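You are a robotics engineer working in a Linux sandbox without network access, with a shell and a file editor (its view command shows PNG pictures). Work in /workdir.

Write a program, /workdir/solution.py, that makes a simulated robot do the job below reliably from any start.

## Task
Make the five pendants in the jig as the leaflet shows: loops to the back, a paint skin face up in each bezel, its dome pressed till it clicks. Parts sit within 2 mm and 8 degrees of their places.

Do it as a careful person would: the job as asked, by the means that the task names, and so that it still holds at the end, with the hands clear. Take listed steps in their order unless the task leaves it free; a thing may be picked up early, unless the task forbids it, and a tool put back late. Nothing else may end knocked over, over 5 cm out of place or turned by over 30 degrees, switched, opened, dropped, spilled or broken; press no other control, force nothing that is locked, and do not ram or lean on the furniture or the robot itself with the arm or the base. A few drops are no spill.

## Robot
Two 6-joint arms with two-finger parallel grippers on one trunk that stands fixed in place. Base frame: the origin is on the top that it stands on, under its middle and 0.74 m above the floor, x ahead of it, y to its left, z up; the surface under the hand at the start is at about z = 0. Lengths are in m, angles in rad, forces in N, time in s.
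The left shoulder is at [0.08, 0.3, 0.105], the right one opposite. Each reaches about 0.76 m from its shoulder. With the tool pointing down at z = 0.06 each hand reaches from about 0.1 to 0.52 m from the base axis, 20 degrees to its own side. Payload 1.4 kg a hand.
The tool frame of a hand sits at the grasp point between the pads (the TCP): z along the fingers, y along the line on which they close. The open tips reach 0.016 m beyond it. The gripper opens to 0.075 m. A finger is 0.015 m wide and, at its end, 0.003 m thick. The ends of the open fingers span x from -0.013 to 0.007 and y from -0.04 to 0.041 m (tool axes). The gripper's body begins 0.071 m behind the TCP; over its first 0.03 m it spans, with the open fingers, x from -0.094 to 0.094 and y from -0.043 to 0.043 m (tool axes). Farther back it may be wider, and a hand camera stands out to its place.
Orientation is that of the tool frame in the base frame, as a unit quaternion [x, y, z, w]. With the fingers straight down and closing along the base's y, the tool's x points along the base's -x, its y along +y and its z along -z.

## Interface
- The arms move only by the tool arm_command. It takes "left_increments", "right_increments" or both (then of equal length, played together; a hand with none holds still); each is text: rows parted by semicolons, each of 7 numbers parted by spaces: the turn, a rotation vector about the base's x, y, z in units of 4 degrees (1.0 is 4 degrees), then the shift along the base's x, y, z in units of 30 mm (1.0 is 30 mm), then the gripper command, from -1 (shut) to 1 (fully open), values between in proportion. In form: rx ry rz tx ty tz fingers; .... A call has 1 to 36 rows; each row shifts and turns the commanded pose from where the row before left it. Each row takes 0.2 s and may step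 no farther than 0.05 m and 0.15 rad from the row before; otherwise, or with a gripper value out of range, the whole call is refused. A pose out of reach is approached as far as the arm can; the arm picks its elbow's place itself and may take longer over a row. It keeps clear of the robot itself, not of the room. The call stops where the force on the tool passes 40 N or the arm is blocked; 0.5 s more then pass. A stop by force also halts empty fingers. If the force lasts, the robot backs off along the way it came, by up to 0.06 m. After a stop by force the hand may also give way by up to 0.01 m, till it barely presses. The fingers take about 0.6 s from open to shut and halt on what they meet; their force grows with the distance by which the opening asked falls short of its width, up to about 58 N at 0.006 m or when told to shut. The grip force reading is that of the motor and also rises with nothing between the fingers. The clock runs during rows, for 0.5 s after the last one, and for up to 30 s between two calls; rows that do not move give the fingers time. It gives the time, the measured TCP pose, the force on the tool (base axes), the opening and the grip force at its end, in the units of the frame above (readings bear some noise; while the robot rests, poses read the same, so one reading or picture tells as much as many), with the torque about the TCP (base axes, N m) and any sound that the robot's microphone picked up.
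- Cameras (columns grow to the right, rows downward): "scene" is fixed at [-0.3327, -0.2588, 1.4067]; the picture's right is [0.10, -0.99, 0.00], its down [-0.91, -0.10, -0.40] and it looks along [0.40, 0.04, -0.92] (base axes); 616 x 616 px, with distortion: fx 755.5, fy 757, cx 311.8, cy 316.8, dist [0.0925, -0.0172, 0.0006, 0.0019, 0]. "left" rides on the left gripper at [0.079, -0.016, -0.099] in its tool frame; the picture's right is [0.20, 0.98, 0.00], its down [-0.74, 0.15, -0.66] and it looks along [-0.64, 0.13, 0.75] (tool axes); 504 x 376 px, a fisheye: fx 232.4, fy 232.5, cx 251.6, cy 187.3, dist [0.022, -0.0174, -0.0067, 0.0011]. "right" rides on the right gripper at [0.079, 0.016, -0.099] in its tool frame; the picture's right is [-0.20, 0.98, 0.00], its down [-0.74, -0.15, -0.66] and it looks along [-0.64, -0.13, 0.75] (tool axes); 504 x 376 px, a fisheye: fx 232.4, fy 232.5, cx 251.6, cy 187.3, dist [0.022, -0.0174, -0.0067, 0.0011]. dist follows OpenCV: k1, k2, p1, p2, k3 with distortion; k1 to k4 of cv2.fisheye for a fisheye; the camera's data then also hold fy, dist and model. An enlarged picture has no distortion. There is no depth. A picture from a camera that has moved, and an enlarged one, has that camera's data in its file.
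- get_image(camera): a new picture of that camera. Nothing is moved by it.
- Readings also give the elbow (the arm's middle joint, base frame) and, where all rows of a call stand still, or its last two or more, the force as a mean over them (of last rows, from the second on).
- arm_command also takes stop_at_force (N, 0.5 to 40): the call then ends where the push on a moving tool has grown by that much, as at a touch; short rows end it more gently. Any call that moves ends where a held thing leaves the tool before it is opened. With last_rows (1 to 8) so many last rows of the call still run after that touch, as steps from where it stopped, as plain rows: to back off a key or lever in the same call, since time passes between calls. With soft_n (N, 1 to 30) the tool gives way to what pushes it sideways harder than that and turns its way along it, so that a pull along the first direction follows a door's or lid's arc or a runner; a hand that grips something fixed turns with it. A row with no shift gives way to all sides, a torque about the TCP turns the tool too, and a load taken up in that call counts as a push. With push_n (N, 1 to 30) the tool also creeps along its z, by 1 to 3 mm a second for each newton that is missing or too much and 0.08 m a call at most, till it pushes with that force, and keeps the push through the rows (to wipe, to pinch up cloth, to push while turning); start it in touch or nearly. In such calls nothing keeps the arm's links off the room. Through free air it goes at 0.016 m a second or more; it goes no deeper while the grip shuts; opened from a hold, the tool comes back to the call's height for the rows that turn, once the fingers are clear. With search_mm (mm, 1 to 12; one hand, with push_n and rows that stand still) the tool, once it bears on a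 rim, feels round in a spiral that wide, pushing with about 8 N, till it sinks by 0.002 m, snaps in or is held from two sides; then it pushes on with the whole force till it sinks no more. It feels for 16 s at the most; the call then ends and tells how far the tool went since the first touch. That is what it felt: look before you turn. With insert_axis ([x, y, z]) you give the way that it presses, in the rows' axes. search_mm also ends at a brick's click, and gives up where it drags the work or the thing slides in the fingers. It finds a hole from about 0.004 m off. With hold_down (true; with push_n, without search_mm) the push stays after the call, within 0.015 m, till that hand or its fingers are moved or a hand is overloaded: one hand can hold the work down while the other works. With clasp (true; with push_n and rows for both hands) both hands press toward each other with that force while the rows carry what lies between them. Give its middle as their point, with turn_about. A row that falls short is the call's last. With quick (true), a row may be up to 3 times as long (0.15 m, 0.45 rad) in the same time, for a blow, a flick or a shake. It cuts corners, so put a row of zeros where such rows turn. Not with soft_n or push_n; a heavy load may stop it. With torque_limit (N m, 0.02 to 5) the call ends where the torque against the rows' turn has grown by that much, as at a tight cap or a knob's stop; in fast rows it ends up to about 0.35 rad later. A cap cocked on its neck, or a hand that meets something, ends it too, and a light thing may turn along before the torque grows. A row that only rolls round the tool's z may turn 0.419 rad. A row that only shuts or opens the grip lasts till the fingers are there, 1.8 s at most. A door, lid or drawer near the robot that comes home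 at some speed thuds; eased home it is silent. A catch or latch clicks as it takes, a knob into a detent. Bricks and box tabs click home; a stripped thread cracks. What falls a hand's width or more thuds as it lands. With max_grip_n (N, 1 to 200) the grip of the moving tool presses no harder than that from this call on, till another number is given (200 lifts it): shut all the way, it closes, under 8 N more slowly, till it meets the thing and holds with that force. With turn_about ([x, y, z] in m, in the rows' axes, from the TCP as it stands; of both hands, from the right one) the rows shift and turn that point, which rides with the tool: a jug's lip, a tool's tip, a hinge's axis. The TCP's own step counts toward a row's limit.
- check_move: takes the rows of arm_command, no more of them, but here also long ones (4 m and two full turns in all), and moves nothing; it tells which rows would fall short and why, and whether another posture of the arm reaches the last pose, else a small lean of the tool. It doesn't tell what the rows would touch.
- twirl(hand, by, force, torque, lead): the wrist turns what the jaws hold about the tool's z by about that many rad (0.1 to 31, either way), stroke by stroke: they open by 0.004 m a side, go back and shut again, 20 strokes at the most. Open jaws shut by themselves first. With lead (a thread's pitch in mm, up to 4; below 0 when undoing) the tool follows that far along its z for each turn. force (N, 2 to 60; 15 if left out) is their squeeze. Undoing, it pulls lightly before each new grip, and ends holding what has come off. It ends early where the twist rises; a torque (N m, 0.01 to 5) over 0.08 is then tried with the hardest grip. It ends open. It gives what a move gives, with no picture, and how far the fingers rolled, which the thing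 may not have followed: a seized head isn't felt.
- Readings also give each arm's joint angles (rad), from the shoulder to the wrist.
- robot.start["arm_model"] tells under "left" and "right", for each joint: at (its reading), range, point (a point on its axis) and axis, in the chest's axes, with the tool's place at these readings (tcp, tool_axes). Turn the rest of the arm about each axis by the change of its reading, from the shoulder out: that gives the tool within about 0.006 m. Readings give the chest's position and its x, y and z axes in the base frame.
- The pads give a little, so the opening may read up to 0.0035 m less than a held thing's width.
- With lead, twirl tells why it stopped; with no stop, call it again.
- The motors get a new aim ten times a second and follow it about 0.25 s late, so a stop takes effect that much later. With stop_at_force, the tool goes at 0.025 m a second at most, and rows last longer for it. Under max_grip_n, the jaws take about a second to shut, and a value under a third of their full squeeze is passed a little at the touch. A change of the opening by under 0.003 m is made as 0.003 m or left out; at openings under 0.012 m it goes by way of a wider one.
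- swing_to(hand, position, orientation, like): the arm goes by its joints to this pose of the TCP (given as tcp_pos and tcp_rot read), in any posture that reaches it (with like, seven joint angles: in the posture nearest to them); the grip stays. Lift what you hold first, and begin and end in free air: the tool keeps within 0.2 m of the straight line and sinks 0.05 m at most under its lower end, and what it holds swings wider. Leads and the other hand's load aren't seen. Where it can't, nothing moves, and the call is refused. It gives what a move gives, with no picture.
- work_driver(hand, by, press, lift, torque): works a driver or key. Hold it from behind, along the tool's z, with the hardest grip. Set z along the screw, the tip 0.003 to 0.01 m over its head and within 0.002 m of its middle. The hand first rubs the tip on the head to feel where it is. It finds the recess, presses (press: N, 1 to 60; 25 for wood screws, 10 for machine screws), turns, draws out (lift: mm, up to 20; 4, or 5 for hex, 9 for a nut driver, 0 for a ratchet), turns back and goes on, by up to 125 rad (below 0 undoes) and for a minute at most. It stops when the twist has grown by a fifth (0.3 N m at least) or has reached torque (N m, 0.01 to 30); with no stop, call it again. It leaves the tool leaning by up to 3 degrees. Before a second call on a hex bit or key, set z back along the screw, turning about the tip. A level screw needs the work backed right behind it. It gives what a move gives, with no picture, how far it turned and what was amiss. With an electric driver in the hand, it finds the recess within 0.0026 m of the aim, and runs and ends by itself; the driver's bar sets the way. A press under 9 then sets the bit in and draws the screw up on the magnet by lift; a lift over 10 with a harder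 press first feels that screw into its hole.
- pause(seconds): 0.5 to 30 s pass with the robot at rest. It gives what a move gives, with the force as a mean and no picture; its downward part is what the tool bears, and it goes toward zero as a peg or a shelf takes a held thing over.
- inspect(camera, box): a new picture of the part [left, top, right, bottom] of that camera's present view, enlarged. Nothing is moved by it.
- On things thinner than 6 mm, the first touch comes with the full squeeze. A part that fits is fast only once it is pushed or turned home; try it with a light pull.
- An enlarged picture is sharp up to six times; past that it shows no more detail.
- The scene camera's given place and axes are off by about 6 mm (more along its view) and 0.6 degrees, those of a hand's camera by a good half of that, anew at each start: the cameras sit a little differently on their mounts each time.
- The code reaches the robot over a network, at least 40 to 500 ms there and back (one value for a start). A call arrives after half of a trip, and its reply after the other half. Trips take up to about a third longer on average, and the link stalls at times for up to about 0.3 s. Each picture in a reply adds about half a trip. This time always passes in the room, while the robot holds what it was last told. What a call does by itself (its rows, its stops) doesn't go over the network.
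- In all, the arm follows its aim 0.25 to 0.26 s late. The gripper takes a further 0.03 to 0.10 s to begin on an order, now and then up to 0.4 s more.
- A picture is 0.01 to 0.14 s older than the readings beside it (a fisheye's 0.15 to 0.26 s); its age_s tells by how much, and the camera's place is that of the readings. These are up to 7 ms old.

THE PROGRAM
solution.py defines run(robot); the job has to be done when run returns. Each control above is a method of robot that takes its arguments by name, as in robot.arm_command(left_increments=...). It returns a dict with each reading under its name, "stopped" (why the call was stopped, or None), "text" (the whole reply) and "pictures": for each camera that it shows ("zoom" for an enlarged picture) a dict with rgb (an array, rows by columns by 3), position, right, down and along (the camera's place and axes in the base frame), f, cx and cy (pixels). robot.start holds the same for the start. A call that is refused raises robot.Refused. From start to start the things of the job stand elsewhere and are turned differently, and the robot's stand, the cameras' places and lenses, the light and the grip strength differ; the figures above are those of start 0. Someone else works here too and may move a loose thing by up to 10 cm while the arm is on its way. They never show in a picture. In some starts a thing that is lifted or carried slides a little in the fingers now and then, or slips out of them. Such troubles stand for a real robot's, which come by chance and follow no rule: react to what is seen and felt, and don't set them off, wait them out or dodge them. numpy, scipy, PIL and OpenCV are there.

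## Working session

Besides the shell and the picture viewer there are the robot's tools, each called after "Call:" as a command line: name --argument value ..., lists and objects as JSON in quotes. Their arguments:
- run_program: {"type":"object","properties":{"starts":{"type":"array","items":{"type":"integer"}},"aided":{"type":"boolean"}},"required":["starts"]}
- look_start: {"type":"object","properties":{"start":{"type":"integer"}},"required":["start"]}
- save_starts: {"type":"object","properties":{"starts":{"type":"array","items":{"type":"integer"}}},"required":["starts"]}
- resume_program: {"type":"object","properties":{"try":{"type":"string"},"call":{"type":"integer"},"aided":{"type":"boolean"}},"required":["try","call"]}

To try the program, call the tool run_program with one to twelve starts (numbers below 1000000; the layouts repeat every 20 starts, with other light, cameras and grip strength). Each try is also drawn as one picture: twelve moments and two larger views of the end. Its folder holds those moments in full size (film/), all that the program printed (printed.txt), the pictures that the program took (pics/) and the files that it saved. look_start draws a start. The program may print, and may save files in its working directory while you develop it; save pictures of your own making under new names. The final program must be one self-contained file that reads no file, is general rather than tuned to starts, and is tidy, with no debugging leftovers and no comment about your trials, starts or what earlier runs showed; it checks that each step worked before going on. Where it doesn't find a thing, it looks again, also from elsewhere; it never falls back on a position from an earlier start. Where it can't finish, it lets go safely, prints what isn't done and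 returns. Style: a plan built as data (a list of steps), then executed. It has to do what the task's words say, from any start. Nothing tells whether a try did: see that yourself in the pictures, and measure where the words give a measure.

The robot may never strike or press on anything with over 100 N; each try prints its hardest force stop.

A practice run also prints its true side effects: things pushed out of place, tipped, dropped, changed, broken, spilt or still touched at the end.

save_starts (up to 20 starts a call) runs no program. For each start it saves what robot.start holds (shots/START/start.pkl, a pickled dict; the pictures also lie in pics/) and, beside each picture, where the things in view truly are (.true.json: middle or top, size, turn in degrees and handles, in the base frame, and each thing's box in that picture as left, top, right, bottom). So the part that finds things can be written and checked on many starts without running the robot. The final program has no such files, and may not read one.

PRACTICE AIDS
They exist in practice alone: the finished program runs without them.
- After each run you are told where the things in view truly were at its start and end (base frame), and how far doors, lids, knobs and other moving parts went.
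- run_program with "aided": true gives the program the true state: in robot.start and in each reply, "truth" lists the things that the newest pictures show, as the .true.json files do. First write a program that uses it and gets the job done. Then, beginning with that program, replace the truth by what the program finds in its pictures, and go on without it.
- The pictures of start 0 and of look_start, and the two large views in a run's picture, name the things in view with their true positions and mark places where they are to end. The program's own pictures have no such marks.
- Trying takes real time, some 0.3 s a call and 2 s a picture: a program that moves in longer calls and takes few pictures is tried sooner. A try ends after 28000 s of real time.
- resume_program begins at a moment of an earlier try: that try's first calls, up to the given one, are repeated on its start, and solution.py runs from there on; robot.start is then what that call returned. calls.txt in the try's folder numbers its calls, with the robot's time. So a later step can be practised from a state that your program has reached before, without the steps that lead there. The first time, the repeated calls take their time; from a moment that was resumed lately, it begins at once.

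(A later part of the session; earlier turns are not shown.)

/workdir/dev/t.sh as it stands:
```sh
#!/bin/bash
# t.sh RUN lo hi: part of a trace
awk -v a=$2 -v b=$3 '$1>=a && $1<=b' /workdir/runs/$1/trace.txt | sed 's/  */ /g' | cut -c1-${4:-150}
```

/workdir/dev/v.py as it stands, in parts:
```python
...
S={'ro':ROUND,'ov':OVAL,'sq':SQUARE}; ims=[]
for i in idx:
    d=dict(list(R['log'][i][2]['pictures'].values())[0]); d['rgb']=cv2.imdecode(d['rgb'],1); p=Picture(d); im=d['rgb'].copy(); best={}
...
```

View /workdir/dev/a.png

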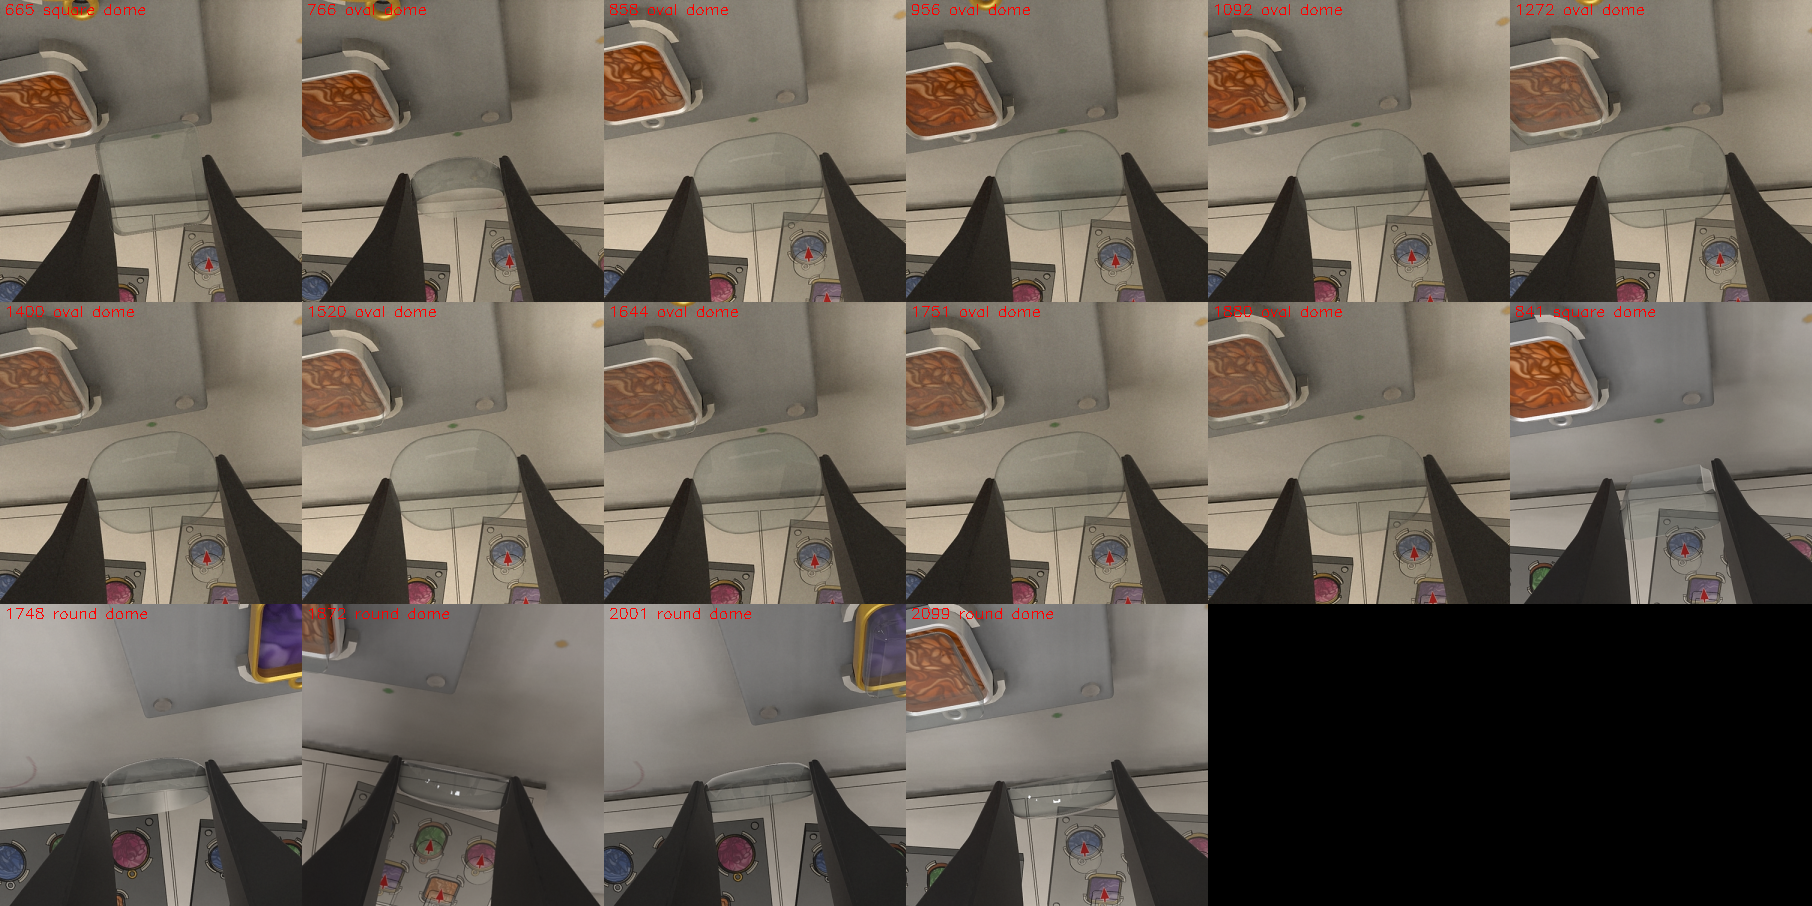

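```bash
cd /workdir/dev; ./t.sh 040_start58 444 457 | grep within; rm a.png; OMP_NUM_THREADS=1 python3 v.py 040_start58 607,608,611,615,625,637,443,450 4 0.9
```

```text
446 within [ 0.8 0.8 -0.2 | -0.95 1.55 7.04] False
448 within [ -1.0 -0.2 -0.1 | 0.03 -1.71 -0.34] True
450 within [ -0.4 -0.2 -0.2 | 0.55 -1.08 2.33] False
452 within [ 0.2 0.2 0.1 | -1.61 1.49 2.55] False
454 within [ 0.2 0.1 -0.2 | -1.08 0.60 2.70] False
456 within [ 0.2 -0.1 -0.0 | -0.10 -0.11 2.44] FalseTraceback (most recent call last):
  File "/workdir/dev/v.py", line 7, in <module>
    d=dict(list(R['log'][i][2]['pictures'].values())[0]); d['rgb']=cv2.imdecode(d['rgb'],1); p=Picture(d); im=d['rgb'].copy(); best={}
           ~~~~~~~~~~~~~~~~~~~~~~~~~~~~~~~~~~~~~~~~~^^^
IndexError: list index out of range
```

View /workdir/dev/a.png

```text
The path /workdir/dev/a.png does not exist. Please provide a valid path.
```

```bash
cd /workdir/dev; sed -i "s/^for i in idx:/for i in idx:\n    while R['log'][i][0]!='inspect': i+=1/" v.py; OMP_NUM_THREADS=1 python3 v.py 040_start58 608,611,615,625,637,443,450,466 4 0.9 && ls a.png
```

```text
a.png
```

View /workdir/dev/a.png

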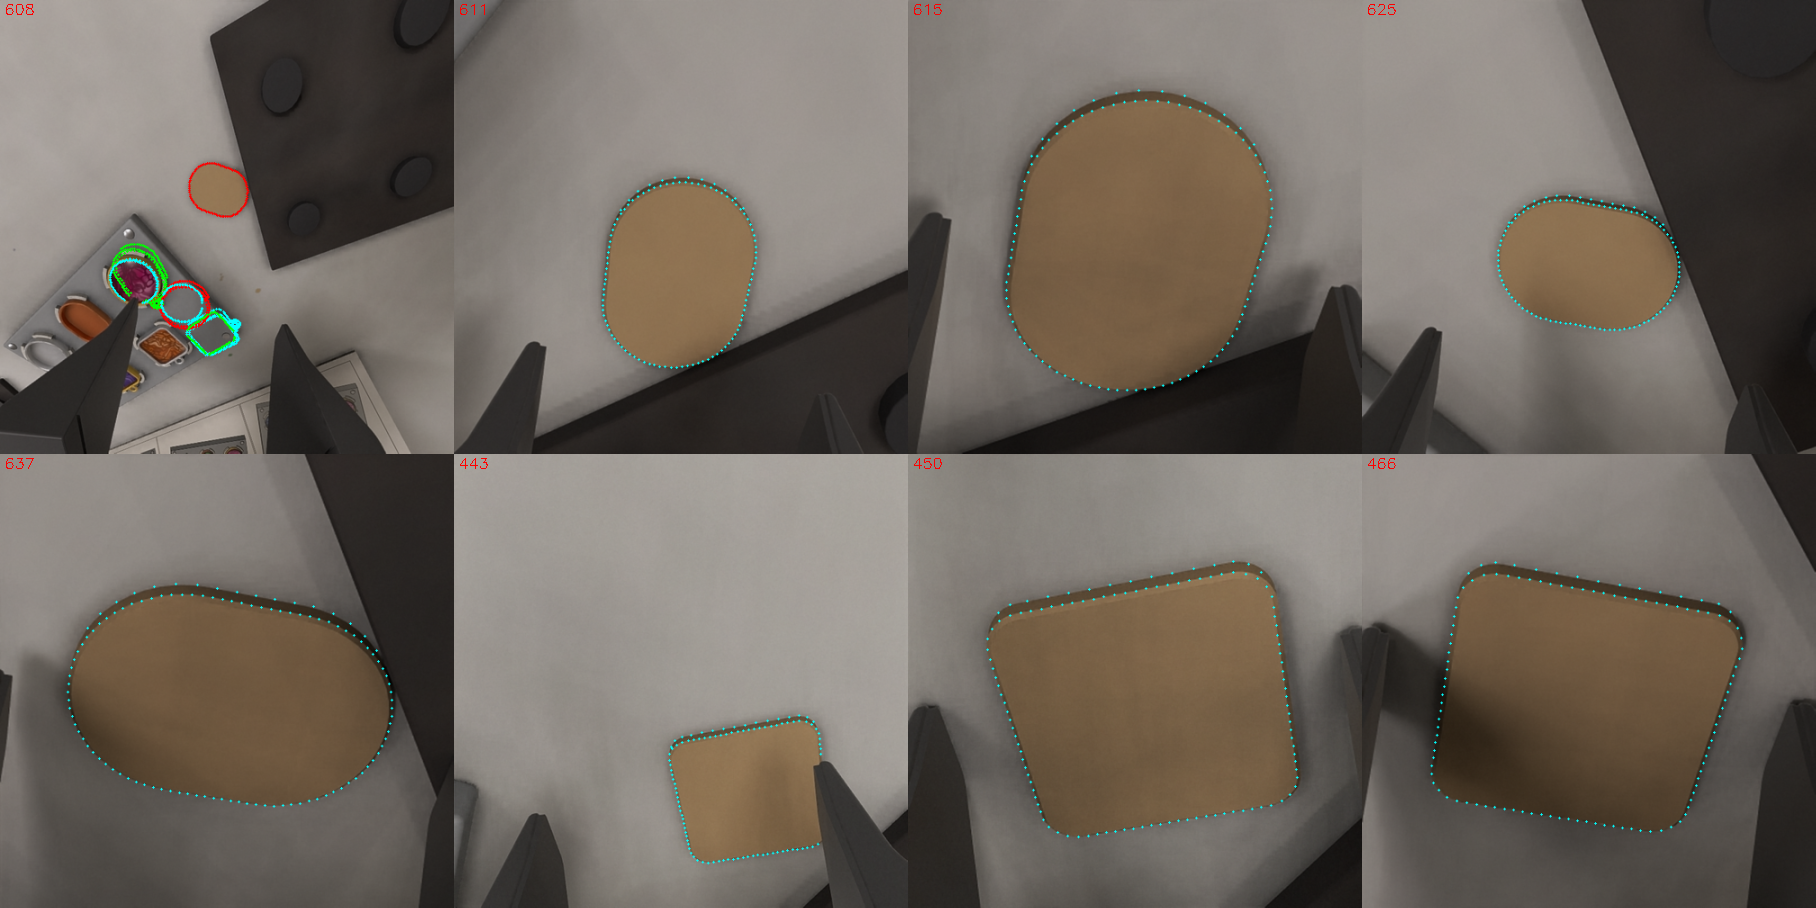

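```bash
cd /workdir/dev; grep -E "fit BOARD" ../runs/040_start58/trace.txt | awk '$1<760' | sed 's/  */ /g' | cut -c1-90 | awk '{x=$(NF-3);y=$(NF-2); z=$(NF-1); sub(/\]/,"",z); if (x*x+y*y>64 || z*z>36) print}'; echo; echo "all runs, shifts >15 mm:"; for f in ../runs/0[234]*/trace.txt; do grep -E "fit BOARD" $f | sed 's/  */ /g' | awk -v f=$(basename $(dirname $f)) '{x=$(NF-3);y=$(NF-2); split($4,a,"/"); if (x*x+y*y>400 && a[1]>0.6) print f,$0}'; done | cut -c1-100 | head -50
```

```text
10 fit BOARD 1.00/140 x1 [ -1.3 -2.0 3.5 | 7.18 -12.56 0.45] register
21 fit BOARD 0.96/112 x39 [ 0.6 -0.7 -0.1 | 15.10 4.05 -0.78] register
44 fit BOARD 0.92/105 x39 [ 0.2 0.6 1.1 | -3.89 -7.84 -2.18] register
329 fit BOARD 1.00/176 x1 [ 0.2 0.7 -0.4 | -8.06 6.01 -3.99] register
364 fit BOARD 1.00/151 x1 [ -1.4 -0.3 -0.1 | -5.39 -4.02 -6.47] register
410 fit BOARD 0.99/98 x38 [ -3.2 5.8 -1.1 | 4.03 -0.65 -7.83] register
461 fit BOARD 0.98/154 x1 [ 0.1 -1.2 -0.0 | 15.63 -4.55 -4.04] register
473 fit BOARD 0.97/150 x39 [ 0.4 1.3 -0.1 | -8.38 4.00 0.02] register
484 fit BOARD 1.00/57 x1 [ -0.4 3.2 0.0 | -8.30 -0.97 0.77] register
580 fit BOARD 0.94/145 x39 [ 0.8 2.6 0.6 | -12.58 -2.53 -6.65] register
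675 fit BOARD 1.00/115 x1 [ -1.8 0.8 -0.3 | -3.10 1.10 -9.02] register
729 fit BOARD 1.00/61 x4 [ -0.3 2.0 0.0 | 21.73 -1.32 6.98] register
733 fit BOARD 0.98/103 x1 [ -1.1 -2.1 0.3 | 2.88 -3.02 -10.47] register
751 fit BOARD 1.00/104 x1 [ 0.8 1.9 -0.1 | -8.60 3.80 5.06] register

all runs, shifts >15 mm:
022_start15 15 fit BOARD 0.91/95 [ -2.8 0.2 -1.4 | -12.06 -17.52 6.35] register
022_start15 188 fit BOARD 0.93/150 [ -1.0 0.4 0.0 | 19.42 8.83 -0.28] register
022_start17 136 fit BOARD 0.85/150 [ 4.5 2.5 -3.6 | 30.00 25.42 -11.11] register
022_start17 172 fit BOARD 1.00/147 [ -0.4 0.5 -0.2 | -21.30 -19.30 -2.79] register
022_start17 210 fit BOARD 1.00/127 [ -0.5 -1.1 3.8 | 20.01 -9.40 6.09] register
022_start17 264 fit BOARD 1.00/134 [ 1.9 0.4 -0.1 | 25.65 16.06 4.03] register
022_start17 274 fit BOARD 1.00/132 [ -0.5 0.4 -0.3 | -29.67 -17.24 1.02] register
022_start17 280 fit BOARD 0.97/127 [ -1.2 0.7 0.1 | 23.64 11.56 -1.11] register
022_start17 339 fit BOARD 1.00/151 [ -0.1 0.1 0.1 | -16.16 -11.81 -2.32] register
022_start17 423 fit BOARD 0.93/135 [ 2.7 3.3 -4.6 | 11.45 25.74 -0.72] register
022_start17 439 fit BOARD 1.00/143 [ 0.9 1.0 0.0 | -23.86 -12.73 -0.02] register
022_start17 667 fit BOARD 1.00/70 [ -0.9 0.4 -0.1 | 28.00 -11.43 -2.12] register
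022_start17 674 fit BOARD 0.82/129 [ -2.6 3.4 3.1 | -21.45 5.99 7.40] register
023_start1 9 fit BOARD 0.99/181 [ 2.0 -3.3 -0.3 | 34.41 3.95 3.84] register
023_start16 49 fit BOARD 0.98/123 [ -1.0 0.9 -1.5 | -21.48 -3.52 -0.00] register
023_start17 132 fit BOARD 0.82/159 [ 4.5 2.5 -3.7 | 29.74 25.32 -11.46] register
023_start17 233 fit BOARD 1.00/139 [ -0.5 0.9 0.1 | -21.45 -17.92 -1.61] register
023_start17 261 fit BOARD 0.74/155 [ 2.2 -0.6 3.5 | 19.56 -5.40 3.83] register
023_start17 466 fit BOARD 1.00/113 [ -2.0 -1.0 -4.4 | 13.54 15.36 -6.75] register
024_start17 130 fit BOARD 0.95/142 x39 [ -0.7 2.6 -3.6 | 22.17 15.44 0.98] register
024_start17 187 fit BOARD 1.00/130 x1 [ -0.4 -0.9 3.8 | 19.52 -9.27 5.82] register
024_start17 240 fit BOARD 0.99/176 x1 [ 0.5 0.1 -0.5 | 25.07 10.11 1.22] register
024_start17 292 fit BOARD 1.00/172 x1 [ -0.5 0.5 -0.0 | -19.95 -11.16 -0.57] register
024_start17 439 fit BOARD 1.00/106 x1 [ 1.5 0.7 -3.8 | 11.80 17.16 -7.59] register
024_start17 667 fit BOARD 1.00/144 x1 [ -1.5 5.2 -0.9 | -23.78 -0.14 -12.81] register
024_start9 9 fit BOARD 0.97/179 x39 [ -3.6 -1.6 -5.6 | 23.12 -3.43 4.23] register
025_start15 21 fit BOARD 0.97/155 x1 [ 0.2 -0.6 0.2 | 23.75 -1.08 6.56] register
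025_start15 253 fit BOARD 1.00/98 x1 [ -1.3 -1.1 -1.3 | 5.47 -23.71 4.96] register
026_start32 187 fit BOARD 1.00/173 x1 [ -1.0 -0.6 -0.1 | -25.54 -0.42 -0.38] register
026_start33 304 fit BOARD 0.90/176 x39 [ 1.2 -1.9 0.7 | 18.50 9.99 1.82] register
026_start34 17 fit BOARD 0.96/136 x39 [ -3.5 -5.0 2.0 | 29.92 -9.72 -2.92] register
026_start34 153 fit BOARD 0.95/128 x39 [ -0.8 -3.5 0.5 | -7.11 -19.01 9.89] register
027_start0 15 fit BOARD 0.92/194 x39 [ -3.0 -4.8 -2.3 | 18.49 20.55 -1.38] register
028_start0 15 fit BOARD 0.93/195 x39 [ -2.9 -4.8 -2.3 | 18.67 20.75 -1.41] register
028_start0 36 fit BOARD 0.74/197 x39 [ -0.2 -0.3 0.4 | -5.20 21.62 -3.79] register
028_start0 38 fit BOARD 0.74/193 x39 [ -0.0 -0.1 1.3 | -9.76 20.77 -1.88] register
028_start0 40 fit BOARD 0.72/166 x39 [ 7.9 5.4 3.9 | -2.95 35.16 -34.77] register
029_start0 15 fit BOARD 0.93/196 x39 [ -3.1 -4.8 -2.2 | 18.52 20.35 -1.49] register
029_start0 35 fit BOARD 0.73/77 x39 [-11.1 0.1 0.4 | -33.40 -5.50 14.96] register
029_start0 38 fit BOARD 0.82/115 x39 [ 13.8 0.1 -0.6 | 39.09 8.54 -17.21] register
029_start0 41 fit BOARD 0.77/73 x39 [ -9.7 2.8 6.5 | -25.88 -12.74 19.18] register
029_start0 44 fit BOARD 0.81/111 x39 [ 11.1 -2.8 -7.1 | 26.80 10.80 -17.07] register
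029_start0 47 fit BOARD 0.74/78 x39 [-11.5 0.5 0.8 | -31.54 -3.90 18.94] register
029_start0 52 fit BOARD 0.87/121 x39 [ 16.0 -0.2 -0.0 | 42.91 9.75 -22.20] register
029_start0 55 fit BOARD 0.81/77 x39 [-12.3 0.2 0.2 | -37.57 -4.75 18.22] register
029_start0 58 fit BOARD 0.78/118 x39 [ 12.3 0.5 -0.2 | 37.72 10.85 -16.30] register
030_start0 15 fit BOARD 0.93/195 x39 [ -2.9 -4.8 -2.4 | 18.48 20.56 -1.44] register
031_start0 15 fit BOARD 0.94/200 x39 [ -2.9 -4.8 -2.3 | 18.68 20.26 -1.43] register
032_start0 15 fit BOARD 0.96/157 x39 [ -1.7 -5.2 -2.2 | 23.34 26.58 -4.19] register
032_start0 112 fit BOARD 1.00/95 x1 [ -0.1 -0.1 -0.0 | -3.63 -24.80 -0.68] register
```

```bash
cd /workdir; ls; wc -l src/*.py
```

```text
dev
keep
pics
runs
shots
solution.py
src
start0
   92 src/a_head.py
  242 src/b_kit.py
  173 src/c_vision.py
  289 src/d_arm.py
  479 src/e_bench.py
  631 src/f_work.py
   63 src/g_plan.py
 1969 total
```

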